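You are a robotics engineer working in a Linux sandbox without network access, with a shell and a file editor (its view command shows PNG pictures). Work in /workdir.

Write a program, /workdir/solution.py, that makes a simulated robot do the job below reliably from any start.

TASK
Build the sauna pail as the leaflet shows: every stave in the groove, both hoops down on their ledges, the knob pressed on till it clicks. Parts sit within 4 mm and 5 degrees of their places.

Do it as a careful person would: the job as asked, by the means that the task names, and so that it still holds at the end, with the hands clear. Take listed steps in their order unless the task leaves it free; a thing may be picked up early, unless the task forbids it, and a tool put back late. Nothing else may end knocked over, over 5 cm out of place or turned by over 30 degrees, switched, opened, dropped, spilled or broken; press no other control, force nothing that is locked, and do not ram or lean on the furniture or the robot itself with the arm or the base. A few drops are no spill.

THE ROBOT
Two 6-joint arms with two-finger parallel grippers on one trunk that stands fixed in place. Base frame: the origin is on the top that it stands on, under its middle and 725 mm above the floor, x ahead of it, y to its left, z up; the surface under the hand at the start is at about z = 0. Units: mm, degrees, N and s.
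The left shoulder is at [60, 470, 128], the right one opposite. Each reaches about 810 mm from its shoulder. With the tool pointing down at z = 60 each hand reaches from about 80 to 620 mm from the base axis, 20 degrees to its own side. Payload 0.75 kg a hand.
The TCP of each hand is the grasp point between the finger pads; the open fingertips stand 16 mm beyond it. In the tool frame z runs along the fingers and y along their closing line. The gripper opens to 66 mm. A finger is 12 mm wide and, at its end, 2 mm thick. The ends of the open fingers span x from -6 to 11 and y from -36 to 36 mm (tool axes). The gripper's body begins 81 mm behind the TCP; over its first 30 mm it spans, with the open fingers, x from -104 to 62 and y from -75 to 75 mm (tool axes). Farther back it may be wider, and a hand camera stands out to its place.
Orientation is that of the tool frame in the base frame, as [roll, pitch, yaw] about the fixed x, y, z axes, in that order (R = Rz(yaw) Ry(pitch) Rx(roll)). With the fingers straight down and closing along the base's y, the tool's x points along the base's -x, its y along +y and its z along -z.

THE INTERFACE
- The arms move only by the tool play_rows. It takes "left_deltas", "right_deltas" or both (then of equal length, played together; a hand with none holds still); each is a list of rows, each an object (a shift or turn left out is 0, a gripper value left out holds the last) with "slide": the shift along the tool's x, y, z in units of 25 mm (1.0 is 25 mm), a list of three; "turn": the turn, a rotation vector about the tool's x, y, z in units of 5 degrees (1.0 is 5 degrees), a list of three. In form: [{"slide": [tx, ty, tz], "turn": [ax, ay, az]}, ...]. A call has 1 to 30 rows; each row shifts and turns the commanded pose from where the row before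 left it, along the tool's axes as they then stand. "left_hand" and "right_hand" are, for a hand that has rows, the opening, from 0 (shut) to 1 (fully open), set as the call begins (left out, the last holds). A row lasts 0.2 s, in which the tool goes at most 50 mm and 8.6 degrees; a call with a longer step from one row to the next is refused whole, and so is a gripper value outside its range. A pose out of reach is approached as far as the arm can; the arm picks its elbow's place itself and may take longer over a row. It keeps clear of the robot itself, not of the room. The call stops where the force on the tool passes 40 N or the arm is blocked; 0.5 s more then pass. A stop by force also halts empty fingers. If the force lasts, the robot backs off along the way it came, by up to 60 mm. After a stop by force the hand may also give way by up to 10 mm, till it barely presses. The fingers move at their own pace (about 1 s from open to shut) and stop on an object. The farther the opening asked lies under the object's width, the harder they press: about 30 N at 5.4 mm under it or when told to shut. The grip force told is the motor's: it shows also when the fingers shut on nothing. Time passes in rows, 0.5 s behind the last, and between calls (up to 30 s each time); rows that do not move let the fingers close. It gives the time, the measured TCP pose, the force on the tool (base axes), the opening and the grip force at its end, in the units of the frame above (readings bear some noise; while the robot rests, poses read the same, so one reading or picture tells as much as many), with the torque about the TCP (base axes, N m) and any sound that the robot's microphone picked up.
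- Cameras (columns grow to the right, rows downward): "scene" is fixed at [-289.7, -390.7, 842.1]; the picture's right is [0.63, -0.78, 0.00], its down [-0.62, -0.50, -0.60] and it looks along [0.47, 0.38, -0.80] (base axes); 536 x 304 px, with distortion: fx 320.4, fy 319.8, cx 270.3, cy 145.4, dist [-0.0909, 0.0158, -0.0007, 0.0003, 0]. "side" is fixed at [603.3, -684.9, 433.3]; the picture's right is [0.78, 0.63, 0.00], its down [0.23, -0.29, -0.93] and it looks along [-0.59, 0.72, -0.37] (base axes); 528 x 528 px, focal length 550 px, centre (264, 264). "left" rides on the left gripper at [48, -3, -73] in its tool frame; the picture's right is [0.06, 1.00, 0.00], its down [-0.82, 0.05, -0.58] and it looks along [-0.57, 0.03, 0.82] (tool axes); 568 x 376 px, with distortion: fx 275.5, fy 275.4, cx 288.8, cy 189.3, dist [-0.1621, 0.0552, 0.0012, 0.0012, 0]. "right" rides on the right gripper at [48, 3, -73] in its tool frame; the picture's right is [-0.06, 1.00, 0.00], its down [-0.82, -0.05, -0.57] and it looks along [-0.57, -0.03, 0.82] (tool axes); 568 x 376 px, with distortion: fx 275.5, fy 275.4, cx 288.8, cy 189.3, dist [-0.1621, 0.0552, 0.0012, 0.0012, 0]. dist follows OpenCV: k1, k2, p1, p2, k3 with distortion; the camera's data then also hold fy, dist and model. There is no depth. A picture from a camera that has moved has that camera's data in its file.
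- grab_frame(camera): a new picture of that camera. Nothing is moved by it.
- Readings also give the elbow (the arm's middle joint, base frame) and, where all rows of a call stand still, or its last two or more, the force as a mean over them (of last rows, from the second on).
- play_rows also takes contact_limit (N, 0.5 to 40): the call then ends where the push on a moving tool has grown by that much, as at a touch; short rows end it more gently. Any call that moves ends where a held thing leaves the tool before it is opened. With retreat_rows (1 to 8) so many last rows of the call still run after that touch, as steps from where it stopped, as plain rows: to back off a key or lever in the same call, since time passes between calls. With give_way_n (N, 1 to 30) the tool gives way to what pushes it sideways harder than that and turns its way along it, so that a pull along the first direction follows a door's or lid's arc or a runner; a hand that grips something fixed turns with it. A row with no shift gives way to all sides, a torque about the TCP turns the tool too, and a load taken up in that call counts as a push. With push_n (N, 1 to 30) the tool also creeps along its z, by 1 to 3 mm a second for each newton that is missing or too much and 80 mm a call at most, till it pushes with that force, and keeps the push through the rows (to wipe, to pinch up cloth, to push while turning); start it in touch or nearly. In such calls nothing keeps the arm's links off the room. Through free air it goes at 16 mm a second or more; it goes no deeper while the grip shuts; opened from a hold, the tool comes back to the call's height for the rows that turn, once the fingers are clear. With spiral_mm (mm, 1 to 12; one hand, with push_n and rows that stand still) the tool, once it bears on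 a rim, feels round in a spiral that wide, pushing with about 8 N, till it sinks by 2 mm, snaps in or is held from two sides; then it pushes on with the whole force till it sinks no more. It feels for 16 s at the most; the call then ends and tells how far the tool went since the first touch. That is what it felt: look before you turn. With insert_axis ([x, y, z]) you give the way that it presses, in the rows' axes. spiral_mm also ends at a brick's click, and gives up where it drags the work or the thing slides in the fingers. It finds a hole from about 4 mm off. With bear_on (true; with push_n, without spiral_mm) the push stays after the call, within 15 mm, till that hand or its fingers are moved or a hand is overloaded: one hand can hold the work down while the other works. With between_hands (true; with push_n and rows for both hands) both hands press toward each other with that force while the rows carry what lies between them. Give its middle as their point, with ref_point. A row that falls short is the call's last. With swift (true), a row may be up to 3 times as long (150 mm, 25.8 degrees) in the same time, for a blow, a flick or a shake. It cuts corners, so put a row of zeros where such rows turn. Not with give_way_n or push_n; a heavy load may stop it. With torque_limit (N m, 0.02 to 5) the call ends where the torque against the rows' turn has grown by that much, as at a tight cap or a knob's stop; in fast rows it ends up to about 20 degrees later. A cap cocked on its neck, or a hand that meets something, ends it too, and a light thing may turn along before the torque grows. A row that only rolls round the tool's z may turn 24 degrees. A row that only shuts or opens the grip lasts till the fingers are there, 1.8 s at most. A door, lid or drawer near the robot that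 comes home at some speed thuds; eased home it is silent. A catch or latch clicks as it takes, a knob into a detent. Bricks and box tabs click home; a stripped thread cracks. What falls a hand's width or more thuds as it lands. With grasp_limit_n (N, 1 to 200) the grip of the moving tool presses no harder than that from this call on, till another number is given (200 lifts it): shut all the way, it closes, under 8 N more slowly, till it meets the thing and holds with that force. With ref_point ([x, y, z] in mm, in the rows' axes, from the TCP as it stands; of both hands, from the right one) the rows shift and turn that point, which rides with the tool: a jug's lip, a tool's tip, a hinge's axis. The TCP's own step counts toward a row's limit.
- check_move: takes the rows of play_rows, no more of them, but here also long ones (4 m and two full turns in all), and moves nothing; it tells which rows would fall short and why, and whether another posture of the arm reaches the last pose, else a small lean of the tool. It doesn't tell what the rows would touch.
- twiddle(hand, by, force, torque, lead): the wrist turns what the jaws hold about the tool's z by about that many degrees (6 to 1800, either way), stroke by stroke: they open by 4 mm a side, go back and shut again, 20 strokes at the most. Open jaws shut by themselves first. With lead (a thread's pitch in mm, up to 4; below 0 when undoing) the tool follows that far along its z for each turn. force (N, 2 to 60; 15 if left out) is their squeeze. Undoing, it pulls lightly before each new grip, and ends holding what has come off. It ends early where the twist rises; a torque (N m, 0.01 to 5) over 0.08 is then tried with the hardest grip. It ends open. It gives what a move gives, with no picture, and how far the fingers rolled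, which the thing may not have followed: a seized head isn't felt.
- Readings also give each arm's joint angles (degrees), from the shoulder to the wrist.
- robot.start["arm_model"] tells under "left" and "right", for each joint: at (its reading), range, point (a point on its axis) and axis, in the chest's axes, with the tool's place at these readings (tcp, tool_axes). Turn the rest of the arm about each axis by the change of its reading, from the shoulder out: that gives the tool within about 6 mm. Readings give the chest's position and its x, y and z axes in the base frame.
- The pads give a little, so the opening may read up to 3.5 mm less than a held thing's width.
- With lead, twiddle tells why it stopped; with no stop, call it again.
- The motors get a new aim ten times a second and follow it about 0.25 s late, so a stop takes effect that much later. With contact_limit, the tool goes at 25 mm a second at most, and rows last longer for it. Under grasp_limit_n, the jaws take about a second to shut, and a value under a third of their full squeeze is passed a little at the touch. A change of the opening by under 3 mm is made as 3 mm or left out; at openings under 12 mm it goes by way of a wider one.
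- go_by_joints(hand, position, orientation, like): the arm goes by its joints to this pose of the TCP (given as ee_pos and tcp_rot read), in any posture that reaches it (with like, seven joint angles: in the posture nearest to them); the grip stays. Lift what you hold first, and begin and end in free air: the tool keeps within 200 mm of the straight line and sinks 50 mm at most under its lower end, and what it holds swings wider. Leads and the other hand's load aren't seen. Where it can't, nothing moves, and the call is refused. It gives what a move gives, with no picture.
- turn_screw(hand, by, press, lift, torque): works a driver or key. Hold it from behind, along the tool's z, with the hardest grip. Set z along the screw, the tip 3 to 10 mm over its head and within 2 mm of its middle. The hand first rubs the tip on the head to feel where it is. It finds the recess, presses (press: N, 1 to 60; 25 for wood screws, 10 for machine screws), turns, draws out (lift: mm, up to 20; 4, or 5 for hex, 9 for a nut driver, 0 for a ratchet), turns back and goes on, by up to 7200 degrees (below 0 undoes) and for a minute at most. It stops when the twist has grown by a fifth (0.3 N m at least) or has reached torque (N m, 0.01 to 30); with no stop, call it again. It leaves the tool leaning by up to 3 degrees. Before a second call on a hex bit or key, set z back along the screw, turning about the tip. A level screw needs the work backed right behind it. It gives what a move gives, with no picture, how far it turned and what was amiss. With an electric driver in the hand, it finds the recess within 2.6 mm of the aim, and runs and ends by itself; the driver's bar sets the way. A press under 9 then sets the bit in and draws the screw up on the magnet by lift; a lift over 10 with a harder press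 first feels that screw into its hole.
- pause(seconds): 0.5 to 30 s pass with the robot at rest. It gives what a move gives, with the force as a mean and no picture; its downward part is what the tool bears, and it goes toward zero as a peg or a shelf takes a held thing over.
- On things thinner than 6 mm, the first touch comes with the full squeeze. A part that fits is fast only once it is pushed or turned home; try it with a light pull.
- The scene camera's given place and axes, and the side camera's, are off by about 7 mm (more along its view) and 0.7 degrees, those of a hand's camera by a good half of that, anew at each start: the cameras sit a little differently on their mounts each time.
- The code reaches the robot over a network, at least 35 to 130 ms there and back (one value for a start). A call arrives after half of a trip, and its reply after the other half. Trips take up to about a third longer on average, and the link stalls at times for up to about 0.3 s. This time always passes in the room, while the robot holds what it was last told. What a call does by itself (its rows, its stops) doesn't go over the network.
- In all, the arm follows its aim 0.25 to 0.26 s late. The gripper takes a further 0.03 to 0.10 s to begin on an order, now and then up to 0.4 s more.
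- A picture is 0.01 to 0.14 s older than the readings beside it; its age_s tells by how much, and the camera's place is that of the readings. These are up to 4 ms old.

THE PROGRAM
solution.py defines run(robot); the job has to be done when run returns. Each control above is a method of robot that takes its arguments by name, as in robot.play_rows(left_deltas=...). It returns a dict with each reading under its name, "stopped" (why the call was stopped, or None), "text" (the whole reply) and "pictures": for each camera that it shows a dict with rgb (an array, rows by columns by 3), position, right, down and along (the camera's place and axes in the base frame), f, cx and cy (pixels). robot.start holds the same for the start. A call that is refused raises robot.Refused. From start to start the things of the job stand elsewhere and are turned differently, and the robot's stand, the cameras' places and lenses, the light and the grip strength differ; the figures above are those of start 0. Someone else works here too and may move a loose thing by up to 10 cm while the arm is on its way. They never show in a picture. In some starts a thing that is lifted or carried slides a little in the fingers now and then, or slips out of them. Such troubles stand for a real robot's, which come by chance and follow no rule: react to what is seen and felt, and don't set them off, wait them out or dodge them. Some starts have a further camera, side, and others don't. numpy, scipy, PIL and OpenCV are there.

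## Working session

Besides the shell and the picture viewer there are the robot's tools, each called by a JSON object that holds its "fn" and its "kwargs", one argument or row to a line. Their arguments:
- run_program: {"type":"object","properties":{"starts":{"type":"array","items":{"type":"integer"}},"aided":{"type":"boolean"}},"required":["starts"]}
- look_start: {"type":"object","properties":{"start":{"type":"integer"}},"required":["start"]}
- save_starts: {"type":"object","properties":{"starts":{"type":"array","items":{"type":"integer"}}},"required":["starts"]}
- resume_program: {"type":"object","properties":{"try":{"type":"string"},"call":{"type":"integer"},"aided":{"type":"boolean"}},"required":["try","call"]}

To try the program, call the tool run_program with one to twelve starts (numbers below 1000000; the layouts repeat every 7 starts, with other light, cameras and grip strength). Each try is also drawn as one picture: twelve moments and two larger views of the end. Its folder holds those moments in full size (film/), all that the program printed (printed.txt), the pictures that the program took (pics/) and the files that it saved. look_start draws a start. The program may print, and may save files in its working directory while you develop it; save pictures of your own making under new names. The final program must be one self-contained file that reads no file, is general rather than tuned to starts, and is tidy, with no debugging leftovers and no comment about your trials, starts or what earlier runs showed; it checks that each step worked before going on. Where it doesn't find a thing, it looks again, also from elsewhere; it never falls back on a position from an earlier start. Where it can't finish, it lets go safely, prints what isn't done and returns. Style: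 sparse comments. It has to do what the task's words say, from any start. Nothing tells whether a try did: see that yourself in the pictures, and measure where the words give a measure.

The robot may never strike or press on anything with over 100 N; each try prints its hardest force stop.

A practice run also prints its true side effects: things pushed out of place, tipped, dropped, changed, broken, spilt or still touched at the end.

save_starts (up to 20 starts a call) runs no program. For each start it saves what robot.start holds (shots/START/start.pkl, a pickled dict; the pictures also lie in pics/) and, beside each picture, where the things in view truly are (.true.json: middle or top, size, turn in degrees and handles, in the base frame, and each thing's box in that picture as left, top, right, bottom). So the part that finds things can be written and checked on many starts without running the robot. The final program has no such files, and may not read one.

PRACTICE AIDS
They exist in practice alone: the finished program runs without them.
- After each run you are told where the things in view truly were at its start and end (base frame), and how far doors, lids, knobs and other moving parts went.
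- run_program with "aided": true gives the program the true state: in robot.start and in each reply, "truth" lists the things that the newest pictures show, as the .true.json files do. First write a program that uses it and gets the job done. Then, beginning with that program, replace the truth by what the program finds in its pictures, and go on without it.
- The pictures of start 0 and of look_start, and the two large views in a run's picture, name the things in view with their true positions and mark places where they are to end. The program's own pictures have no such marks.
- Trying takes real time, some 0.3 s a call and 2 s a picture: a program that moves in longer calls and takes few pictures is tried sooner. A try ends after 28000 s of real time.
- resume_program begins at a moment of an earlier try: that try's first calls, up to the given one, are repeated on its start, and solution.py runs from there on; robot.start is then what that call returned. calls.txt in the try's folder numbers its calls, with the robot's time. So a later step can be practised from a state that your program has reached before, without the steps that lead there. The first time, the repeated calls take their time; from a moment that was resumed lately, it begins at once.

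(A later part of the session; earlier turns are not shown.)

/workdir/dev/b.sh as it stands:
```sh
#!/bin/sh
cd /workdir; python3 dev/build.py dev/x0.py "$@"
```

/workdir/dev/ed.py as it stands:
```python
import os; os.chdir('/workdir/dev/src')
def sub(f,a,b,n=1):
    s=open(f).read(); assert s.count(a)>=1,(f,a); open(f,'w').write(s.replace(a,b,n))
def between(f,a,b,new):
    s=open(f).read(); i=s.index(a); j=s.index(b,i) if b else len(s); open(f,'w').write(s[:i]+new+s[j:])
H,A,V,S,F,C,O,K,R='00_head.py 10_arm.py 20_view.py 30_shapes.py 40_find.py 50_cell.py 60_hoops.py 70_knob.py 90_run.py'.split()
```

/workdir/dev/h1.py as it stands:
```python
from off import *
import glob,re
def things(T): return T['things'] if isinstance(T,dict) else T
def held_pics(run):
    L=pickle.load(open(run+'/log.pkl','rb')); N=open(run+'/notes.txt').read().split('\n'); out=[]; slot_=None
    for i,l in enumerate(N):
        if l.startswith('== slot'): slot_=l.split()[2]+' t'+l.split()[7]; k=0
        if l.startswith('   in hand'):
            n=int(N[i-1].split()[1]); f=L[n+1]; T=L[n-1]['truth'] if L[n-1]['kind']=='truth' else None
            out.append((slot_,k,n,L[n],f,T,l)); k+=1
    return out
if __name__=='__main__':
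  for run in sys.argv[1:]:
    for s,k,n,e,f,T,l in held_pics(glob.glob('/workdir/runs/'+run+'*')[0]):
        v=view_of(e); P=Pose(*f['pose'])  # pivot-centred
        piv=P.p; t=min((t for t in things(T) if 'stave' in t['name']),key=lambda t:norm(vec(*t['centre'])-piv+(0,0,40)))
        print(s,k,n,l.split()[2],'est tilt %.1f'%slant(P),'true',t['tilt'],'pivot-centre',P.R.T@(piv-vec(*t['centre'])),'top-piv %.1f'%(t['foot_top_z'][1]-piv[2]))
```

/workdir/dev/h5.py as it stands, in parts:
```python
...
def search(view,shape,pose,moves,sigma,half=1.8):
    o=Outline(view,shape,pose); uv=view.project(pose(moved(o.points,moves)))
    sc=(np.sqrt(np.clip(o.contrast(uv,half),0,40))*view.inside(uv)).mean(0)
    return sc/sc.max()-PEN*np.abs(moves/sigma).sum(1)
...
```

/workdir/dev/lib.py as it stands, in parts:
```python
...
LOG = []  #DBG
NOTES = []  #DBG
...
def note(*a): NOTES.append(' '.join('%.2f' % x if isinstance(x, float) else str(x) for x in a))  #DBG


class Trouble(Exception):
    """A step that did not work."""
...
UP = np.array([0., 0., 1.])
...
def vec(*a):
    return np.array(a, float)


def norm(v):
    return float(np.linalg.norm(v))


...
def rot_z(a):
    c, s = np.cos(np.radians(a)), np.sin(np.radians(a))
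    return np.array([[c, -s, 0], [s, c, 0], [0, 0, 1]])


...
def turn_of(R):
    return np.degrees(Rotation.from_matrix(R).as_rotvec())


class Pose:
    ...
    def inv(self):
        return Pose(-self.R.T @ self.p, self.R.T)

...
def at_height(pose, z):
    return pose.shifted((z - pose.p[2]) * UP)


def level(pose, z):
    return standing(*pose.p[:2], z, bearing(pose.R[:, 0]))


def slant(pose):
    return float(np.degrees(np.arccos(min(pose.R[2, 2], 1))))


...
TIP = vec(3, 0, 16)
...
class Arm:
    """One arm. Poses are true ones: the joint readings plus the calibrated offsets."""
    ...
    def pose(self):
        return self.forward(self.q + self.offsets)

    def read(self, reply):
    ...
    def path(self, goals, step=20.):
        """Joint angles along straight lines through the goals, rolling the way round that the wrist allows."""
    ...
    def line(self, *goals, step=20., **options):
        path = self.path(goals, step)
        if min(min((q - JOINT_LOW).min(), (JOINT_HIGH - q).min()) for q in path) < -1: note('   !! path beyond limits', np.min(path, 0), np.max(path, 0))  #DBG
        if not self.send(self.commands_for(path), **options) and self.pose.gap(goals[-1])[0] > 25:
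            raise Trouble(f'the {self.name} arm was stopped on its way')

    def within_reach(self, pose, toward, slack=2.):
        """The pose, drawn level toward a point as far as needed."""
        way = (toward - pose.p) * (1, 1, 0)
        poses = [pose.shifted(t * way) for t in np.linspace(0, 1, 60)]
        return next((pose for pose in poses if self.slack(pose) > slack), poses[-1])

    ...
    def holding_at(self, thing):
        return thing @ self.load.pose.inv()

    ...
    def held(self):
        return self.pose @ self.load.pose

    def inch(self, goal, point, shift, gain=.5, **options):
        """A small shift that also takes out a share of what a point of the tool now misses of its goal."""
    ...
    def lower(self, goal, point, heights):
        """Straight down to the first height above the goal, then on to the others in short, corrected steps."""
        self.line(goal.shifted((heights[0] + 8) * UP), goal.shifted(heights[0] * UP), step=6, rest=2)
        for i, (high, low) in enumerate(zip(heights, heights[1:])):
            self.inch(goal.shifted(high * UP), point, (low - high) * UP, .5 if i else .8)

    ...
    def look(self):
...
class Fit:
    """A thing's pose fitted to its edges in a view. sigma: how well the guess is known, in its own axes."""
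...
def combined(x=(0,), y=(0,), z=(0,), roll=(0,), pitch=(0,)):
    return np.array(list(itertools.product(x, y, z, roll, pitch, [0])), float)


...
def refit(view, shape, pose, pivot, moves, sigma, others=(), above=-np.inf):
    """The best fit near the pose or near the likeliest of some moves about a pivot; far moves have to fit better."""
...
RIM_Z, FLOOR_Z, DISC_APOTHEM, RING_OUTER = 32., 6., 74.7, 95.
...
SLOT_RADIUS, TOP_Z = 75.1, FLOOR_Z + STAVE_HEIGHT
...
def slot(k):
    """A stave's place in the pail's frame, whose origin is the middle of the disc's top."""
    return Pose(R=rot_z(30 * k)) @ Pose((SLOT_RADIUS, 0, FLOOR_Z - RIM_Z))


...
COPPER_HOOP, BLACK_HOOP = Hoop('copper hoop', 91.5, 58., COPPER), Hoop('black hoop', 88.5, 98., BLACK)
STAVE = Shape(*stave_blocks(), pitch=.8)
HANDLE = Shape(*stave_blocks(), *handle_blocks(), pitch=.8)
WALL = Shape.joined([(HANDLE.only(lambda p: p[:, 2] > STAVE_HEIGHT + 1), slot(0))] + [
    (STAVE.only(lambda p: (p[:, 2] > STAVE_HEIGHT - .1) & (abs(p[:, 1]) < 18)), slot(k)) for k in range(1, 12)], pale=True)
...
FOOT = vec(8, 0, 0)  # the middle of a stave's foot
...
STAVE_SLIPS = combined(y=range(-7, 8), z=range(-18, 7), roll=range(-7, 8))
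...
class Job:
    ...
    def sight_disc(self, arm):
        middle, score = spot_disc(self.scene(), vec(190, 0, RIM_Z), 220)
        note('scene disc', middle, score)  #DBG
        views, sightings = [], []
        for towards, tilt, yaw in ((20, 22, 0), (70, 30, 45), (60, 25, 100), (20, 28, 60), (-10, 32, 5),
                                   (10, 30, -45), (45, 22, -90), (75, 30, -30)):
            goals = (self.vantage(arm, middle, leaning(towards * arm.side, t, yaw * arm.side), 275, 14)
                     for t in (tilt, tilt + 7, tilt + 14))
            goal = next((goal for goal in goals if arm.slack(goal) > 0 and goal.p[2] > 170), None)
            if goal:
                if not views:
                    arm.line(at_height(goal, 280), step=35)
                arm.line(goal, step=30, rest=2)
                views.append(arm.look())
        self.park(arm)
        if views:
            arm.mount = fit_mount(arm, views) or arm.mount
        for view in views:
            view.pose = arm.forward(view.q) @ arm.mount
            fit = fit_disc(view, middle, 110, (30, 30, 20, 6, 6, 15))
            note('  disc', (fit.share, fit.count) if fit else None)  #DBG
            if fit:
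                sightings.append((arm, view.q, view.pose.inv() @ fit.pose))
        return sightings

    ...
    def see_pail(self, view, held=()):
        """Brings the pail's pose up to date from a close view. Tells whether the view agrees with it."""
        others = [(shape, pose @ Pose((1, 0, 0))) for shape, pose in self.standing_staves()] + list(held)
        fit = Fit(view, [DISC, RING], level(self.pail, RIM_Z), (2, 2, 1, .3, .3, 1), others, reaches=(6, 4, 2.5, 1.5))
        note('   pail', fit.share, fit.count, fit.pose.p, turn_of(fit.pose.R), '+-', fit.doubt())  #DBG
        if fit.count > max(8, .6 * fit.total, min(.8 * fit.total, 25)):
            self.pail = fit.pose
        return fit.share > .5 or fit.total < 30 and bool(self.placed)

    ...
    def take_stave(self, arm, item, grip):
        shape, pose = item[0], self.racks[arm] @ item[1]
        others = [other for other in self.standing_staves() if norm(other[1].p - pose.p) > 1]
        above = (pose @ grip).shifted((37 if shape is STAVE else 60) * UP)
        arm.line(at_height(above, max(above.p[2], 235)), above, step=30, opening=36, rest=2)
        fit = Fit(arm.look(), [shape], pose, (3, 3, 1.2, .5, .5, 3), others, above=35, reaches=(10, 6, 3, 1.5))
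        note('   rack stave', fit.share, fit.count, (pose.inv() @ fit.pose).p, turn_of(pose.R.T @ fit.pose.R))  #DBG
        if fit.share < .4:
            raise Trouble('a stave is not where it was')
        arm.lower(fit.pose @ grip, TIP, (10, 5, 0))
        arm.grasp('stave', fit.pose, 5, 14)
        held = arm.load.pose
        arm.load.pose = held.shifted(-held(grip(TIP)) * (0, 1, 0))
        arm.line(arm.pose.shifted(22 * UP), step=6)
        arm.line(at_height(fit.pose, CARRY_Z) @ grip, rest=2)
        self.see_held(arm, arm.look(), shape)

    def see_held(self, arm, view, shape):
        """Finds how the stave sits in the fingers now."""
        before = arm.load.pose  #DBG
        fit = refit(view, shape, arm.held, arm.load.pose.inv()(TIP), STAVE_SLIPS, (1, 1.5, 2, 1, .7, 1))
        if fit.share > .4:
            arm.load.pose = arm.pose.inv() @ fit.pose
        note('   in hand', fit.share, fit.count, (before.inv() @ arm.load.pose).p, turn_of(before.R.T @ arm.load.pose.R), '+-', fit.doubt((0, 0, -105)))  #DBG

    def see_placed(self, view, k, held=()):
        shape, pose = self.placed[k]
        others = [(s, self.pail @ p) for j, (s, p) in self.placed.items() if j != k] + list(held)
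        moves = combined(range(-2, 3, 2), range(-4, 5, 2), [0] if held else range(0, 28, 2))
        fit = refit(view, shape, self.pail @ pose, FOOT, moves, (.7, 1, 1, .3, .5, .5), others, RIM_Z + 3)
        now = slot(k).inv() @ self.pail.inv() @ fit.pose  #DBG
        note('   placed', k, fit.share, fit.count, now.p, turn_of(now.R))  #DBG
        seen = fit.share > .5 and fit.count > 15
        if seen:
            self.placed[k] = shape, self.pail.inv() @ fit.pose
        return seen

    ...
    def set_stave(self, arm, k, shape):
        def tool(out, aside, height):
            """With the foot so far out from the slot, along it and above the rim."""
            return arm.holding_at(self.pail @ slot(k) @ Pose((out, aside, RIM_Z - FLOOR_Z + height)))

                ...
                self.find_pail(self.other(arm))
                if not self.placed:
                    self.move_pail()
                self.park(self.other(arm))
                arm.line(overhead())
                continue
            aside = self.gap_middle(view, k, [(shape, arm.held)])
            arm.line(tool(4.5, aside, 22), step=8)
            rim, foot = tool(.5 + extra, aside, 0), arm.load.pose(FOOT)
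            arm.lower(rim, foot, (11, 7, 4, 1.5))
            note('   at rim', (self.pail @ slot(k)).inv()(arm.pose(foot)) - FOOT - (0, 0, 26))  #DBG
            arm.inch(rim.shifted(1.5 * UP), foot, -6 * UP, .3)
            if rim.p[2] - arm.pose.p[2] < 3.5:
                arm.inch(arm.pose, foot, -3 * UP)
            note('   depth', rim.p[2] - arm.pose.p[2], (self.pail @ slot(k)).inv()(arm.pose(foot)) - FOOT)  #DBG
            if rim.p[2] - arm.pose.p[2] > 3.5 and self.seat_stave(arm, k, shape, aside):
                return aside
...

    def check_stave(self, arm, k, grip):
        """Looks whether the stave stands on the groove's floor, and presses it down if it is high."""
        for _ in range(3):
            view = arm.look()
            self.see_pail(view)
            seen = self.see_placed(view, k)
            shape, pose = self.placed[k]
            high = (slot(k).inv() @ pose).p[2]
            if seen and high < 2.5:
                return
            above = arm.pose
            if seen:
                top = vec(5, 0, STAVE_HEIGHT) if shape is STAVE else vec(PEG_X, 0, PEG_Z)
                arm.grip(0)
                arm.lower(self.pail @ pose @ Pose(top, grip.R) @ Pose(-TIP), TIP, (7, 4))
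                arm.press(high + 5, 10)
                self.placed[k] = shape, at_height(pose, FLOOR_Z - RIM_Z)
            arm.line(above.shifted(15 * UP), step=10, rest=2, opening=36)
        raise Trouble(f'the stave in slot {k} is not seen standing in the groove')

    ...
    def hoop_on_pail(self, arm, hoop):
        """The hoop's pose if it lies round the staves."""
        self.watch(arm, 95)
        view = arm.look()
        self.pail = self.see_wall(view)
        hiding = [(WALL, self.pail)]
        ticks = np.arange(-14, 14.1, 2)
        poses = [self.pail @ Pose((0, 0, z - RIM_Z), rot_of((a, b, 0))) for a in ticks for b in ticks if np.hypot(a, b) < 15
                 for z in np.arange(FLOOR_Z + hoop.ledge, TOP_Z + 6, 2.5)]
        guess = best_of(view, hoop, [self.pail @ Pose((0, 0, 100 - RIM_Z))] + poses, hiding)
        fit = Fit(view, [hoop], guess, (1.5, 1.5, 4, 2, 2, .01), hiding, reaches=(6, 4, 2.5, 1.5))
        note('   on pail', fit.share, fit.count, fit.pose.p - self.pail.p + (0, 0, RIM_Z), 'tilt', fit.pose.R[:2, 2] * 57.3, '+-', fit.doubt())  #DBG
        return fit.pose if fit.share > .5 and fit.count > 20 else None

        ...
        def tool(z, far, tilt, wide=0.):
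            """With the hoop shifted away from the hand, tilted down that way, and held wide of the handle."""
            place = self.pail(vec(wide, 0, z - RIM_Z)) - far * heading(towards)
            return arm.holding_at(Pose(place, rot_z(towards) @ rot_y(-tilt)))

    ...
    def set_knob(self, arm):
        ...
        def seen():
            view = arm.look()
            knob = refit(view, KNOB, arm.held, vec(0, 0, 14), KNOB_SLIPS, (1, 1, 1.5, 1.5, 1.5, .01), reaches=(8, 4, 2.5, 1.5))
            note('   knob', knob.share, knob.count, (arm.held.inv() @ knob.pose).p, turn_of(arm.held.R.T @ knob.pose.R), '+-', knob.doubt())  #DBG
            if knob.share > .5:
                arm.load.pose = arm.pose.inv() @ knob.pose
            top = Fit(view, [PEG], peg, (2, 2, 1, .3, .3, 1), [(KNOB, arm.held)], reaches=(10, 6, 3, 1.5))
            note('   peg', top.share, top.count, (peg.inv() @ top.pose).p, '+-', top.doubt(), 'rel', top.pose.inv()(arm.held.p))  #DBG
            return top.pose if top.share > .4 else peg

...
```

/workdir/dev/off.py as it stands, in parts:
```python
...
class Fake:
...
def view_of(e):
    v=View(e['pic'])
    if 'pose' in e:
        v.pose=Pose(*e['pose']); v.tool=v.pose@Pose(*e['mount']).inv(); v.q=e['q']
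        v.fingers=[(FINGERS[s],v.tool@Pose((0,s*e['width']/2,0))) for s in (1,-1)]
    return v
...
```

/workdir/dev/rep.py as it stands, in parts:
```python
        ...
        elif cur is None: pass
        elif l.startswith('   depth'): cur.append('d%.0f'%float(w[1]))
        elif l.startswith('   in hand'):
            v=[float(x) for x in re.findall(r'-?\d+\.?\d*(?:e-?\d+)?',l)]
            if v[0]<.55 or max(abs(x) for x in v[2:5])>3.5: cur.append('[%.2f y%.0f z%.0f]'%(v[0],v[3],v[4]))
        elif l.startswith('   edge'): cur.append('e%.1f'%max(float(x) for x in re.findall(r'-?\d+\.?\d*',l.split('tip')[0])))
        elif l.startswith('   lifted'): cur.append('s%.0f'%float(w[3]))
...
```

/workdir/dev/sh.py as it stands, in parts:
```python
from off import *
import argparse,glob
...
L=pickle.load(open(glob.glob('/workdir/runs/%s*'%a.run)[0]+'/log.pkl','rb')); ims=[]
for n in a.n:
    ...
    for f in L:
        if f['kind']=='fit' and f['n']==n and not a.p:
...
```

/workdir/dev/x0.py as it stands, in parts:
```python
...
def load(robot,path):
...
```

```bash
cd /workdir/dev; python3 - <<'E'
from ed import *
sub(C,"""        fit = Fit(arm.look(), [shape], pose, (3, 3, 1.2, .5, .5, 3), others, above=35, reaches=(10, 6, 3, 1.5))
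""","""        moves = combined(range(-8, 9), range(-12, 13), (-2, 0, 2))
        fit = refit(arm.look(), shape, pose, FOOT, moves, (3, 3, 1.2, .5, .5, 3), others, above=35)
""")
sub(C,"others, reaches=(6, 4, 2.5, 1.5))\n        note('   pail'","others, reaches=(8, 5, 2.5, 1.5))\n        note('   pail'")
E
./b.sh; cat > h8.py <<'E'
from h1 import *
rng=np.random.default_rng(0)
for run in sys.argv[1:]:
    run='/workdir/runs/'+run; L=pickle.load(open(run+'/log.pkl','rb')); N=open(run+'/notes.txt').read().split('\n')
    for i,l in enumerate(N):
        if l.startswith('== slot'): k=int(l.split()[2])
        if l.startswith('   rack stave'):
            n=int(N[i-1].split()[1]); v=view_of(L[n]); pose=Pose(*L[n+1]['guess']); shape=STAVE if k else HANDLE
            g=lambda p:refit(v,shape,p,FOOT,combined(range(-8,9),range(-12,13),(-2,0,2)),(3,3,1.2,.5,.5,3),above=35)
            f=g(pose); d=pose.inv()@f.pose
            e=[norm(g(pose@Pose((rng.uniform(-6,6),rng.uniform(-6,6),0),rot_z(rng.uniform(-3,3)))).pose(vec(5,0,105))-f.pose(vec(5,0,105))) for _ in range(4)]
            print(k,n,re.sub(r'\s+',' ',l[14:]),'-> %.2f'%f.share,f.count,d.p.round(1),turn_of(d.R).round(1),np.round(e,1))
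E
python3 h8.py 031_start6 031_start0
```

```text
0 202 0.76 94 [ 0.41 -0.13 0.12] [0.26 0.09 0.65] -> 0.78 124 [ 0.5 -0.2 -0.5] [0.3 0.1 0.6] [0.9 0.  0.8 0.8]
1 259 0.83 88 [ 0.09 -0.68 0.2 ] [ 0.17 0.19 -0.11] -> 0.84 136 [ 0.1 -1.  -0. ] [ 0.1  0.2 -0.2] [0.3 0.2 0.2 0.2]
2 317 0.83 97 [ 0.46 -0.38 0.53] [0.23 0.03 0.13] -> 0.87 138 [ 0.3 -0.3  0.4] [ 0.3  0.1 -0.1] [0.2 0.2 0.  0.2]
3 377 0.66 62 [ 0.59 2.62 -0.46] [-0.68 0.18 0.69] -> 0.85 124 [ 0.9 -0.8 -0.4] [0.4 0.  0.2] [0.4 0.3 0.1 0. ]
4 463 0.71 77 [ 1.56 -0.25 -0.23] [ 0.07 -0.31 -0.13] -> 0.86 128 [ 1.6 -0.1  0.3] [ 0.2 -0.3 -0. ] [0.3 0.  0.  0. ]
0 172 0.73 117 [ 0.92 -1.57 0.51] [-0.4 -0.12 -2.82] -> 0.75 108 [0.9 0.4 0.8] [0.1 0.1 0.1] [3.4 0.4 1.9 1.1]
1 231 0.61 50 [1.02 0.91 0.32] [-0.05 0.3 0.08] -> 0.72 104 [ 1.8  0.4 -0.2] [-0.1 -0.   0. ] [1.5 0.5 1.  0.9]
2 289 0.75 64 [1.36 0.17 0.78] [-0.19 0.18 -0.15] -> 0.79 99 [ 1.6 -0.5  0.4] [-0.4  0.1 -0.1] [0.6 0.5 0.5 1. ]
3 351 0.76 82 [1.13 1.19 0.7 ] [0.22 0.06 0.08] -> 0.80 98 [ 1.8 -1.6 -2.1] [ 0.1 -0.1 -0.6] [0.3 0.5 0.2 0.8]
4 411 0.90 107 [-0.23 0.97 0.55] [ 0.03 0.09 -0.11] -> 0.94 134 [-0.2  0.5  0.9] [-0.1  0.1 -0.1] [0.  0.  0.4 0.3]
5 469 0.85 99 [-0.29 0.43 0.96] [-0.06 0.28 -0.02] -> 0.85 139 [-0.3  0.4  1.4] [0.  0.3 0.1] [1.3 1.1 1.1 1.2]
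6 535 0.79 78 [-1.55 -0.97 0.11] [ 0.22 -0.21 0.04] -> 0.86 137 [-1.6 -1.8 -0.4] [ 0.  -0.2  0.1] [0.9 0.9 0.9 0.1]
7 593 0.82 99 [-1.79 -0.7 0.31] [ 0.19 -0.14 0.04] -> 0.92 133 [-2.  -1.4 -0.1] [-0.  -0.1  0.1] [0.  0.2 0.2 0.3]
11 651 0.78 80 [-0.7 -2.1 1.12] [-0.24 -0.4 0.02] -> 0.85 133 [-0.8 -2.2  1.1] [-0.3 -0.3  0.1] [0.7 0.2 0.2 0.1]
10 749 0.85 93 [-0.45 -1.44 0.6 ] [-0.17 -0.46 -0.12] -> 0.91 144 [-0.4 -1.3  0.4] [-0.2 -0.5 -0.1] [0.3 0.1 0.2 0.1]
```

```bash
cd /workdir/dev; python3 - <<'E'
from ed import *
between(C,"    def see_held(","        if fit.share > .4:",'''    def see_held(self, arm, view, shape, slips=STAVE_SLIPS):
        """Finds how the stave sits in the fingers now."""
        before = arm.load.pose  #DBG
        fit = refit(view, shape, arm.held, arm.load.pose.inv()(TIP), slips, (1, 1.5, 2, 1, .7, 1), above=RIM_Z + 3)
''')
between(C,"            rim, foot = tool(.5 + extra, aside, 0)","    def check_stave",'''            if self.seat_stave(arm, shape, self.pail @ slot(k) @ Pose((0, aside, 0)), .5 + extra):
                return aside
            arm.line(tool(.5, aside, 14), step=8)
        raise Trouble(f'the stave for slot {k} does not enter the groove')

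    def seat_stave(self, arm, shape, place, out):
        """Takes the stave down into the groove in steps, until one falls short. Tells whether it is down."""
        foot = arm.load.pose(FOOT)
        arm.lower(arm.holding_at(place @ Pose((out, 0, RIM_Z - FLOOR_Z))), foot, (11, 7, 4, 1.5))
        note('   at rim', place.inv()(arm.pose(foot)) - FOOT - (0, 0, 26))  #DBG
        height = place.inv()(arm.pose(foot))[2]
        for goal, wide in ((22, out), (17, out / 2), (10, 0), (1.5, 0)):
            arm.inch(arm.holding_at(place @ Pose((wide, 0, height))), foot, (goal - height) * UP, .4)
            height = place.inv()(arm.pose(foot))[2]
            if height > goal + 3.5:
                break
        self.see_held(arm, arm.look(), shape, combined(z=range(-6, 20)))
        note('   depth', 26 - height, 'seated', place.inv()(arm.held(FOOT)) - FOOT, slant(arm.held))  #DBG
        return place.inv()(arm.held(FOOT))[2] < 9

''')
between(O,"        hiding = [(WALL, self.pail)]\n        ticks","        note('   on pail'","""        tilts, guess = range(-14, 15, 2), self.pail @ Pose((0, 0, 100 - RIM_Z))
        moves = combined(z=np.arange(FLOOR_Z + hoop.ledge, TOP_Z + 6, 2.5) - 100, roll=tilts, pitch=tilts)
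        fit = refit(view, hoop, guess, vec(0, 0, 0), moves, (1.5, 1.5, 6, 3, 3, .01), [(WALL, self.pail)])
""")
sub(K,"(1, 1, 1.5, 1.5, 1.5, .01), reaches=(8, 4, 2.5, 1.5))","(1, 1, 1.5, 1.5, 1.5, .01))")
E
./b.sh; grep -c "on pail" ../runs/0[12]*/notes.txt | grep -v ":0"; cat > h9.py <<'E'
from h1 import *
for run in sys.argv[1:]:
    run='/workdir/runs/'+run; L=pickle.load(open(run+'/log.pkl','rb')); N=open(run+'/notes.txt').read().split('\n')
    for i,l in enumerate(N):
        if l.startswith('   pic'): n=int(l.split()[1])
        if l.startswith('   on pail'):
            v=view_of(L[n]); J=Job(Fake(1)); J.pail=level(Pose(*L[n+1]['guess']),RIM_Z); J.watch=lambda *a:None; J.left.look=lambda:v
            hoop=BLACK_HOOP if '029' in run else COPPER_HOOP
            J.hoop_on_pail(J.left,hoop); print(run[-10:],re.sub(r'\s+',' ',l[:85]),'->',re.sub(r'\s+',' ',NOTES[-2][:20]+NOTES[-1][:85]))
E
python3 h9.py $(cd ../runs; grep -l "on pail" 0[12]*/notes.txt | cut -d/ -f1)
```

```text
../runs/029_start1/notes.txt:1
029_start1  on pail 0.93 74 [ 0.4 -1.93 104.69] tilt [-0.26 1.17] +- [0.24 0.41 0.95] ->  wall 0.97 234 [24 on pail 0.92 69 [ 0.47 -2.07 104.67] tilt [-0.3 1.19] +- [0.26 0.43 1.05]
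```

```bash
cd /workdir/dev; python3 - <<'E'
from ed import *
sub(C,"arm.line(at_height(goal, 280), step=35)","arm.line(arm.within_reach(at_height(goal, 280), arm.shoulder, 8), step=35)")
sub(C,"""        seen = fit.share > .5 and fit.count > 15""","""        seen = fit.share > .45 and fit.count > 20""")
E
cat >> x0.py <<'E'

_init=Job.__init__; _look=Arm.look
def __init__(self,robot):
    global JOB; _init(self,robot); JOB=self
def look(self):
    v=_look(self); J=JOB; P=lambda p:p and (p.p,p.R); nm=lambda s:'h' if s is HANDLE else 's'
    LOG[v.n]['job']=dict(pail=P(J.pail),first=P(J.pail_at_first),knob=P(J.knob),racks={a.name:P(p) for a,p in J.racks.items()},placed={k:(nm(s),P(p)) for k,(s,p) in J.placed.items()},racked={a.name:[(nm(s),P(p)) for s,p in x] for a,x in J.racked.items()},
        held={a.name:a.load and (a.load.name,P(a.held)) for a in J.arms},tool={a.name:P(a.pose) for a in J.arms})
    return v
Job.__init__=__init__; Arm.look=look
E
python3 - <<'E'
s=open('/workdir/dev/rep.py').read()
s=s.replace("elif l.startswith('   depth'): cur.append('d%.0f'%float(w[1]))","elif l.startswith('   depth'):\n            if not 21.5<float(w[1])<27: cur.append('d%.0f'%float(w[1]))")
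s=s.replace("        elif l.startswith('   edge')","        elif l.startswith('   placed') and (float(w[2])<.6 and int(w[3])>20): cur.append('p%s=%s'%(w[1],w[2]))\n        elif l.startswith('   pail') and float(w[1])<.55: cur.append('P%s/%s'%(w[1],w[2]))\n        elif l.startswith('   on pail'): v=[float(x) for x in re.findall(r'-?\\d+\\.?\\d*(?:e-?\\d+)?',l)]; cur.append('on%.2f z%.0f t%.0f'%(v[0],v[4],(v[5]**2+v[6]**2)**.5))\n        elif l.startswith('   edge')")
open('/workdir/dev/rep.py','w').write(s)
E
./b.sh; python3 -c "import sys; sys.path.insert(0,'/workdir'); import solution"
```

```text
(no output)
```

{"fn": "run_program", "kwargs": {
  "starts": [2,4,5,6],
  "aided": true
}}

```text
start 2: the program ran to its end; ended at 992 s after 526 calls; force stops 0; side effects: none; picture: runs/033_start2/film.png
truly, at the start (base frame, mm): pail bottom middle [218.0, -51.0, 16.0], turned -94.0 degrees; handle stave middle [312.0, 208.0, 111.0], turned -97.0 degrees; stave middle [306.0, 159.0, 76.0], turned -97.0 degrees; stave middle [300.0, 109.0, 76.0], turned -97.0 degrees; stave middle [253.0, 216.0, 76.0], turned -97.0 degrees; stave middle [247.0, 166.0, 76.0], turned -97.0 degrees; stave middle [241.0, 116.0, 76.0], turned -97.0 degrees; stave middle [310.0, -255.0, 76.0], turned -99.0 degrees; stave middle [302.0, -304.0, 76.0], turned -99.0 degrees; stave middle [295.0, -354.0, 76.0], turned -99.0 degrees; stave middle [250.0, -246.0, 76.0], turned -99.0 degrees; stave middle [243.0, -295.0, 76.0], turned -99.0 degrees; stave middle [235.0, -344.0, 76.0], turned -99.0 degrees; copper hoop middle [81.0, 200.0, 9.0], turned -100.0 degrees; black hoop middle [78.0, -279.0, 9.0], turned -80.0 degrees; grip knob middle [32.0, -126.0,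 14.0], turned -89.0 degrees
truly, at the end (base frame, mm): pail bottom middle [232.0, -40.0, 16.0], turned -74.0 degrees; handle stave middle [312.0, -19.0, 105.0], turned 17.0 degrees; stave middle [174.0, 19.0, 70.0], turned 136.0 degrees; stave middle [151.0, -20.0, 70.0], turned 167.0 degrees; stave middle [210.0, 40.0, 70.0], turned 106.0 degrees; stave middle [253.0, 40.0, 70.0], turned 76.0 degrees; stave middle [290.0, 19.0, 70.0], turned 46.0 degrees; stave middle [312.0, -61.0, 70.0], turned -14.0 degrees; stave middle [291.0, -98.0, 70.0], turned -44.0 degrees; stave middle [295.0, -353.0, 76.0], turned -98.0 degrees; stave middle [244.0, -302.0, 33.0], turned 33.0 degrees; stave middle [177.0, -103.0, 70.0], turned -133.0 degrees; stave middle [153.0, -66.0, 70.0], turned -164.0 degrees; copper hoop middle [81.0, 200.0, 9.0], turned -100.0 degrees; black hoop middle [78.0, -279.0, 9.0], turned -80.0 degrees; grip knob middle [32.0, -126.0, 14.0], turned -89.0 degrees
Trying again, as the stave for slot 8 does not enter the groove.
Trying again, as the stave for slot 8 does not enter the groove.
Trying again, as a stave is not where it was.
Stopped, as the right rack was not found. Not done: the right staves, the copper hoop, the black hoop, the knob.

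start 4: the program ran to its end; ended at 846 s after 507 calls; force stops 0; side effects: none; picture: runs/033_start4/film.png
truly, at the start (base frame, mm): pail bottom middle [219.0, -53.0, 16.0], turned -90.0 degrees; handle stave middle [301.0, 198.0, 111.0], turned -95.0 degrees; stave middle [297.0, 148.0, 76.0], turned -95.0 degrees; stave middle [293.0, 98.0, 76.0], turned -95.0 degrees; stave middle [241.0, 203.0, 76.0], turned -95.0 degrees; stave middle [237.0, 153.0, 76.0], turned -95.0 degrees; stave middle [233.0, 103.0, 76.0], turned -95.0 degrees; stave middle [300.0, -250.0, 76.0], turned -88.0 degrees; stave middle [302.0, -300.0, 76.0], turned -88.0 degrees; stave middle [304.0, -350.0, 76.0], turned -88.0 degrees; stave middle [240.0, -252.0, 76.0], turned -88.0 degrees; stave middle [242.0, -302.0, 76.0], turned -88.0 degrees; stave middle [244.0, -352.0, 76.0], turned -88.0 degrees; copper hoop middle [85.0, 207.0, 9.0], turned -94.0 degrees; black hoop middle [86.0, -271.0, 9.0], turned -91.0 degrees; grip knob middle [5.0, -121.0, 14.0], turned -112.0 degrees
truly, at the end (base frame, mm): pail bottom middle [233.0, -51.0, 16.0], turned -76.0 degrees; handle stave middle [314.0, -31.0, 105.0], turned 14.0 degrees; stave middle [176.0, 9.0, 70.0], turned 134.0 degrees; stave middle [153.0, -28.0, 70.0], turned 164.0 degrees; stave middle [214.0, 29.0, 70.0], turned 104.0 degrees; stave middle [257.0, 28.0, 70.0], turned 74.0 degrees; stave middle [294.0, 7.0, 70.0], turned 44.0 degrees; stave middle [254.0, -131.0, 70.0], turned -76.0 degrees; stave middle [292.0, -110.0, 70.0], turned -46.0 degrees; stave middle [313.0, -73.0, 70.0], turned -16.0 degrees; stave middle [153.0, -71.0, 70.0], turned -165.0 degrees; stave middle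 [174.0, -108.0, 70.0], turned -136.0 degrees; stave middle [210.0, -130.0, 70.0], turned -106.0 degrees; copper hoop middle [233.0, -50.0, 73.0], turned -6.0 degrees; black hoop middle [234.0, -50.0, 113.0], turned 177.0 degrees; grip knob middle [311.0, -31.0, 205.0], turned 153.0 degrees
The pail is built.

start 5: the program ran to its end; ended at 1051 s after 601 calls; force stops 0; side effects: none; picture: runs/033_start5/film.png
truly, at the start (base frame, mm): pail bottom middle [212.0, -37.0, 16.0], turned -86.0 degrees; handle stave middle [311.0, 251.0, 111.0], turned -105.0 degrees; stave middle [298.0, 202.0, 76.0], turned -105.0 degrees; stave middle [285.0, 154.0, 76.0], turned -105.0 degrees; stave middle [253.0, 266.0, 76.0], turned -105.0 degrees; stave middle [240.0, 218.0, 76.0], turned -105.0 degrees; stave middle [227.0, 170.0, 76.0], turned -105.0 degrees; stave middle [288.0, -264.0, 76.0], turned -91.0 degrees; stave middle [287.0, -314.0, 76.0], turned -91.0 degrees; stave middle [286.0, -364.0, 76.0], turned -91.0 degrees; stave middle [228.0, -262.0, 76.0], turned -91.0 degrees; stave middle [227.0, -312.0, 76.0], turned -91.0 degrees; stave middle [226.0, -362.0, 76.0], turned -91.0 degrees; copper hoop middle [72.0, 201.0, 9.0], turned -92.0 degrees; black hoop middle [71.0, -277.0, 9.0], turned -93.0 degrees; grip knob middle [3.0, -134.0, 14.0], turned -85.0 degrees
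truly, at the end (base frame, mm): pail bottom middle [231.0, -9.0, 16.0], turned -74.0 degrees; handle stave middle [311.0, 16.0, 105.0], turned 17.0 degrees; stave middle [151.0, 10.0, 70.0], turned 166.0 degrees; stave middle [171.0, 48.0, 70.0], turned 136.0 degrees; stave middle [207.0, 71.0, 70.0], turned 107.0 degrees; stave middle [251.0, 72.0, 70.0], turned 77.0 degrees; stave middle [288.0, 52.0, 70.0], turned 47.0 degrees; stave middle [312.0, -28.0, 70.0], turned -13.0 degrees; stave middle [292.0, -65.0, 70.0], turned -43.0 degrees; stave middle [256.0, -88.0, 70.0], turned -73.0 degrees; stave middle [213.0, -88.0, 70.0], turned -104.0 degrees; stave middle [174.0, -69.0, 70.0], turned -134.0 degrees; stave middle [152.0, -32.0, 70.0], turned -164.0 degrees; copper hoop middle [232.0, -9.0, 73.0], turned -4.0 degrees; black hoop middle [232.0, -9.0, 113.0], turned 175.0 degrees; grip knob middle [308.0, 15.0, 205.0], turned 174.0 degrees
The pail is built.

start 6: the program ran to its end; ended at 1280 s after 665 calls; force stops 0; side effects: none; picture: runs/033_start6/film.png
truly, at the start (base frame, mm): pail bottom middle [162.0, -15.0, 16.0], turned -88.0 degrees; handle stave middle [264.0, 226.0, 111.0], turned -95.0 degrees; stave middle [260.0, 176.0, 76.0], turned -95.0 degrees; stave middle [256.0, 126.0, 76.0], turned -95.0 degrees; stave middle [204.0, 231.0, 76.0], turned -95.0 degrees; stave middle [200.0, 181.0, 76.0], turned -95.0 degrees; stave middle [196.0, 131.0, 76.0], turned -95.0 degrees; stave middle [238.0, -197.0, 76.0], turned -91.0 degrees; stave middle [238.0, -247.0, 76.0], turned -91.0 degrees; stave middle [237.0, -297.0, 76.0], turned -91.0 degrees; stave middle [178.0, -197.0, 76.0], turned -91.0 degrees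; stave middle [178.0, -247.0, 76.0], turned -91.0 degrees; stave middle [177.0, -297.0, 76.0], turned -91.0 degrees; copper hoop middle [23.0, 238.0, 9.0], turned -97.0 degrees; black hoop middle [23.0, -262.0, 9.0], turned -93.0 degrees; grip knob middle [30.0, -118.0, 14.0], turned -83.0 degrees
truly, at the end (base frame, mm): pail bottom middle [230.0, -26.0, 16.0], turned -76.0 degrees; handle stave middle [310.0, -7.0, 105.0], turned 14.0 degrees; stave middle [172.0, 34.0, 70.0], turned 134.0 degrees; stave middle [150.0, -3.0, 70.0], turned 164.0 degrees; stave middle [210.0, 55.0, 70.0], turned 104.0 degrees; stave middle [254.0, 53.0, 70.0], turned 74.0 degrees; stave middle [290.0, 31.0, 70.0], turned 44.0 degrees; stave middle [250.0, -107.0, 70.0], turned -75.0 degrees; stave middle [287.0, -86.0, 70.0], turned -46.0 degrees; stave middle [309.0, -50.0, 70.0], turned -16.0 degrees; stave middle [149.0, -46.0, 70.0], turned -166.0 degrees; stave middle [171.0, -85.0, 70.0], turned -135.0 degrees; stave middle [207.0, -106.0, 70.0], turned -105.0 degrees; copper hoop middle [229.0, -26.0, 73.0], turned -47.0 degrees; black hoop middle [230.0, -26.0, 113.0], turned -133.0 degrees; grip knob middle [307.0, -7.0, 205.0], turned -177.0 degrees
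Trying again, as the stave for slot 7 does not enter the groove.
Trying again, as the right hand missed the black hoop.
The pail is built.
```

```bash
cd /workdir; python3 dev/rep.py 033; awk '/== slot 7/,0' runs/033_start2/notes.txt | grep -v "   pic" | cut -c1-150 | head -90
```

```text
# 033_start2 | Trying again, as the stave for slot 8 does not enter the groove. / Trying again, as the stave for slot 8 does not enter the groove. / Trying again, as a stave is not where it was. / Stopped, as the right rack was not found. Not done: the right staves, the copper hoop, the black hoop, the knob.
   calib 13 [0.46 0.17 0.33 0.23 0.14 0.09] [225.12 -55.36  32.  ] -3.96 ; drag 18.21 19.10 ; drag 3.50 0.27
   0:t14 !lim [0.66 y1 z5] | 1:t12 | 2:t10 | 3:t8 | 4:t10 | 5:t26 | 6:t10 [0.77 y6 z1] d3 [0.81 y6 z0] d2 P0.51/34 | 7:t10 | 11:t12 | 10:t10 | 8:t10 P0.35/18 P0.30/18 P0.33/17 P0.41/29 P0.27/17 P0.38/16 P0.54/65 P0.30/16 <the stave for slot 8 does not enter the groove> | 8:t10 P0.33/17 P0.50/35 P0.38/17 P0.33/17 P0.45/32 P0.30/16 P0.49/47 P0.44/51 P0.52/33 [0.63 y3 z0] d3 <the stave for slot 8 does not enter the groove> | 8:t10 <a stave is not where it was> <the right rack was not found> <the right rack was not found>
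# 033_start4 | The pail is built.
   calib 13 [0.19 0.17 0.28 0.33 0.19 0.06] [221.74 -54.13  32.  ] 0.20 ; drag 16.31 14.78 ; drag 3.42 0.20
   0:t14 [0.69 y2 z4] p0=0.57 | 1:t12 | 2:t10 | 3:t8 [0.84 y-0 z-13] | 4:t10 [0.85 y2 z-10] | 5:t24 | 6:t10 | 7:t10 | 11:t12 | 10:t10 | 8:t10 P0.52/34 | 9:t10 | hoop s-1 e-2.6 on0.65 z67 t2 | hoop s-1 e-6.0 on0.90 z105 t3 | knob d6 snap
# 033_start5 | The pail is built.
   calib 13 [0.21 0.13 0.13 0.24 0.13 0.07] [216.23 -31.52  32.  ] 4.30 ; drag 37.43 10.63 ; drag 6.51 2.75 ; drag 3.37 1.65
   0:t10 | 1:t12 | 2:t10 | 3:t10 | 4:t4 | 5:t10 | 6:t16 [0.72 y4 z1] P0.52/17 | 7:t10 P0.38/16 P0.33/16 | 11:t12 | 10:t10 | 8:t10 P0.44/28 P0.47/30 P0.44/28 P0.42/27 P0.39/25 P0.52/72 P0.51/36 P0.26/11 | 9:t10 | hoop s-1 e-1.3 on0.58 z67 t3 | hoop s-1 e-0.2 e0.3 e1.4 e0.1 on0.93 z105 t2 | knob d6 snap
# 033_start6 | Trying again, as the stave for slot 7 does not enter the groove. / Trying again, as the right hand missed the black hoop. / The pail is built.
   calib 14 [0.18 0.2  0.23 0.2  0.21 0.07] [158.89 -15.64  32.  ] 3.12 ; drag 68.40 11.74 ; drag 1.69 0.15
   0:t10 | 1:t12 | 2:t10 [0.75 y0 z-7] | 3:t8 | 4:t10 [0.86 y-0 z-14] | 5:t24 | 6:t10 P0.54/42 | 7:t10 P0.45/28 P0.38/20 P0.36/21 P0.34/21 P0.37/19 P0.40/21 P0.38/21 <the stave for slot 7 does not enter the groove> | 7:t10 P0.43/23 P0.51/32 P0.42/21 | 11:t12 | 10:t10 [0.94 y-1 z-16] | 8:t10 P0.50/30 P0.44/28 P0.45/30 P0.43/28 P0.38/23 P0.48/28 P0.51/29 P0.48/32 | 9:t10 | hoop !lim s-1 e-6.5 on0.73 z65 t1 | hoop <the right hand missed the black hoop> | hoop !lim s0 !lim e-5.7 on0.90 z105 t2 | knob d5 snap
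== slot 7 right side 1 tilt 10 slack 8.61 [ -5. -30.   0.]
   rack stave 0.87 114 [-1.62  0.67 -0.55] [ 0.21 -0.25  0.04]
     inch [-0. -0. -5.] -> [0.31 0.31 0.42] [-0.04 -0.25  0.02]
     inch [-0. -0. -5.] -> [-0.97 -0.38  0.14] [-0.05 -0.24  0.04]
   width 8.70
   in hand 0.82 147 [-0.22 -2.53  0.05] [0.   0.06 0.23] +- [0.13 0.17 0.18]
   in hand 0.89 159 [-0.04  0.04 -0.12] [0.1  0.02 0.02] +- [0.12 0.16 0.18]
   pail 0.60 39 [239.35 -43.22  31.53] [-0.   -0.03 15.98] +- [0.37 0.32 0.55]
   placed 6 1.00 28 [0.46 2.47 0.07] [-0.21  0.07  0.16]
   aside {-1: np.float64(2.70512818514839)}
     inch [-0. -0. -4.] -> [ 0.69 -0.17 -0.2 ] [-0.17 -0.14  0.07]
     inch [-0. -0. -3.] -> [0.2  0.35 0.71] [-0.16 -0.15  0.09]
     inch [-0.  -0.  -2.5] -> [-0.3  -0.38  0.45] [-0.21 -0.11  0.02]
   at rim [0.98 0.04 1.95]
     inch [-0.   -0.   -5.95] -> [-0.19 -0.11  0.18] [-0.21 -0.11  0.09]
     inch [-0.   -0.   -5.18] -> [-1.01  0.62 -0.39] [-0.13  0.01  0.16]
     inch [-0.   -0.   -6.61] -> [-0.71  0.12  0.12] [-0.13 -0.05  0.4 ]
     inch [-0.   -0.   -8.62] -> [-0.96 -0.1   0.79] [-0.09 -0.02  0.41]
   in hand 0.86 137 [ 0.42  0.04 -0.34] [ 0.09 -0.21  0.02] +- [0.14 0.33 0.29]
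   depth 23.71 seated [0.05 1.33 1.83] 0.30
   pail 0.59 38 [239.17 -42.96  31.59] [ 0.02 -0.03 15.87] +- [0.35 0.28 0.56]
   placed 7 0.82 102 [ 0.34  2.28 -0.06] [-0.14 -0.15  0.22]
saved 7 call 300
== slot 11 right side -1 tilt 12 slack 19.66 [-55.  30.   0.]
   rack stave 0.80 108 [-0.81  0.76 -0.83] [ 0.29 -0.38 -0.17]
     inch [-0. -0. -5.] -> [-0.44 -0.35 -0.31] [0.07 0.21 0.06]
     inch [-0. -0. -5.] -> [0.41 0.37 0.05] [-0.03  0.28  0.14]
   width 8.70
   in hand 0.80 149 [ 0.06 -1.72  0.6 ] [-1.08  0.12 -0.03] +- [0.13 0.18 0.2 ]
   in hand 0.85 162 [ 0.26 -0.34  0.8 ] [ 0.34 -0.1   0.1 ] +- [0.1  0.17 0.17]
   pail 0.80 40 [238.92 -45.55  31.03] [-0.12 -0.17 16.16] +- [0.21 0.72 0.85]
   placed 0 0.84 37 [ 0.92 -3.38  0.62] [-0.08 -0.15 -0.08]
   aside {1: np.float64(-3.3107354405012295)}
     inch [-0. -0. -4.] -> [-0.28 -0.27 -0.49] [-0.17 -0.17  0.25]
     inch [-0. -0. -3.] -> [-0.46 -0.03  0.14] [-0.11 -0.18  0.2 ]
     inch [-0.  -0.  -2.5] -> [-0.5  -0.02 -0.59] [-0.14 -0.13  0.18]
   at rim [ 0.02 -0.14  0.91]
     inch [-0.   -0.   -4.91] -> [-0.49  1.21  1.81] [ 0.01 -0.09  0.21]
     inch [-0.   -0.   -6.81] -> [-0.71  1.27 -0.81] [ 0.03 -0.01  0.18]
     inch [-0.   -0.   -6.19] -> [-1.02  0.02 -0.01] [-0.04  0.03  0.33]
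     inch [-0.   -0.   -8.49] -> [-0.82  0.28  1.09] [0.02 0.04 0.27]
   in hand 0.85 145 [ 0.32 -0.82 -0.35] [-0.45 -0.13 -0.13] +- [0.13 0.52 0.28]
   depth 23.41 seated [ 0.51 -1.38  1.85] 0.54
   pail 0.73 48 [239.26 -45.33  31.29] [-0.03 -0.14 16.26] +- [0.23 0.43 0.56]
   placed 11 0.73 93 [ 0.63 -1.9  -0.36] [ 0.17 -0.16  0.34]
saved 11 call 326
== slot 10 right side -1 tilt 10 slack 17.38 [-5. 30.  0.]
   rack stave 0.82 113 [-0.44 -0.59 -0.7 ] [-0.09 -0.41 -0.18]
     inch [-0. -0. -5.] -> [ 0.09 -0.08  0.61] [0.15 0.19 0.02]
     inch [-0. -0. -5.] -> [ 0.06 -0.19  0.49] [0.08 0.23 0.16]
   width 8.70
   in hand 0.79 144 [-0.26 -0.54  1.57] [-0.15  0.32  0.08] +- [0.12 0.17 0.2 ]
   in hand 0.84 153 [ 0.4  -0.1  -0.32] [-0.4  -0.22 -0.21] +- [0.11 0.18 0.18]
   pail 0.77 47 [238.55 -45.05  31.1 ] [-0.11 -0.15 15.98] +- [0.31 0.44 0.64]
   placed 11 0.91 29 [ 0.69 -1.8  -0.19] [0.16 0.07 0.58]
   aside {1: np.float64(-1.9114842559192395)}
     inch [-0. -0. -4.] -> [-0.98  0.31 -2.01] [-0.03  0.18 -0.06]
     inch [-0. -0. -3.] -> [-0.5  -0.06  0.71] [-0.05  0.19 -0.06]
     inch [-0.  -0.  -2.5] -> [0.07 0.42 1.09] [-0.08  0.2  -0.06]
   at rim [0.27 0.36 2.59]
     inch [-0.   -0.   -6.59] -> [0.21 1.06 0.32] [ 0.02  0.15 -0.01]
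     inch [-0.   -0.   -5.32] -> [ 0.45  1.44 -0.02] [ 0.    0.21 -0.03]
     inch [-0.   -0.   -6.98] -> [ 0.04  0.91 -0.31] [0.1  0.25 0.  ]
     inch [-0.   -0.   -8.19] -> [-0.1   0.64  0.78] [0.15 0.3  0.06]
   in hand 0.72 115 [ 0.39 -0.56 -0.08] [-0.26 -0.18 -0.05] +- [0.14 0.45 0.24]
   depth 23.72 seated [ 0.3  -0.04  2.51] 0.21
   pail 0.79 54 [238.95 -44.95  31.39] [-0.05 -0.1  16.08] +- [0.32 0.27 0.51]
   placed 10 0.86 109 [ 0.32 -1.34  0.02] [-0.08 -0.12 -0.12]
saved 10 call 352
== slot 8 right side 1 tilt 10 slack 15.29 [-55. -30.   0.]
   rack stave 0.91 126 [-1.99  0.24 -0.57] [-0.16 -0.2  -0.02]
     inch [-0. -0. -5.] -> [0.46 1.32 0.51] [ 0.09 -0.17  0.26]
     inch [-0. -0. -5.] -> [-0.38  0.23  0.34] [ 0.03 -0.12  0.3 ]
   width 8.70
   in hand 0.80 140 [-0.19 -2.01  0.52] [0.4  0.04 0.19] +- [0.13 0.18 0.19]
   in hand 0.81 143 [ 0.01 -0.38 -1.38] [0.22 0.03 0.25] +- [0.13 0.17 0.35]
   pail 0.35 18 [239.44 -43.04  30.03] [-0.12  0.07 16.38] +- [0.34 0.35 0.53]
   pail 0.62 71 [240.2  -44.52  30.77] [ 0.19 -0.07 15.85] +- [0.31 0.39 0.8 ]
   in hand 0.86 153 [-0.08  0.41  1.25] [-0.23  0.01 -0.62] +- [0.12 0.17 0.23]
   pail 0.30 18 [240.15 -42.7   29.66] [-0.07  0.03 16.52] +- [0.43 0.37 0.58]
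   pail 0.61 64 [239.76 -44.47  30.74] [ 0.2  -0.07 15.79] +- [0.31 0.42 0.8 ]
   in hand 0.87 155 [-0.15 -0.05 -0.22] [ 0.02  0.06 -0.19] +- [0.13 0.17 0.24]
   pail 0.33 17 [240.09 -42.71  29.13] [-0.17  0.06 16.02] +- [0.37 0.37 0.56]
   pail 0.65 73 [240.07 -44.17  30.51] [ 0.19 -0.06 15.83] +- [0.3  0.38 0.77]
   in hand 0.87 155 [0.05 0.07 0.08] [ 0.01 -0.02  0.11] +- [0.12 0.17 0.22]
   pail 0.41 29 [240.45 -42.74  30.19] [-0.    0.11 16.24] +- [0.4  0.35 0.53]
   pail 0.62 72 [239.95 -44.31  30.34] [ 0.22 -0.04 15.84] +- [0.3  0.38 0.78]
   in hand 0.85 152 [0.16 0.17 0.17] [-0.01 -0.08 -0.02] +- [0.12 0.17 0.23]
   pail 0.27 17 [240.56 -42.54  28.88] [-0.16 -0.01 16.04] +- [0.34 0.39 0.52]
   pail 0.57 73 [240.28 -44.44  30.12] [ 0.23 -0.04 15.85] +- [0.29 0.35 0.73]
```

```bash
cd /workdir/dev; cat > pp.py <<'E'
"""pp.py RUN PATTERN [n]: pictures whose notes match"""
import sys,re,glob
N=open(glob.glob('/workdir/runs/%s*'%sys.argv[1])[0]+'/notes.txt').read().split('\n'); out=[]
for l in N:
    if l.startswith('   pic'): n=l.split()[1]
    if re.search(sys.argv[2],l) and n not in out: out.append(n)
print(' '.join(out[:int(sys.argv[3]) if len(sys.argv)>3 else 99]))
E
for s in 2 5 6; do python3 sh.py 033_start$s $(python3 pp.py 033_start$s "pail 0\.[234]" 3) -c 3 -s 1.1 -b 0 0 568 250; cp ../pics/m.png ../pics/m$s.png; done; python3 -c "
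import cv2,numpy as np
cv2.imwrite('/workdir/pics/m.png',np.vstack([cv2.imread('/workdir/pics/m%d.png'%s) for s in (2,5,6)]))"
```

```text
(no output)
```

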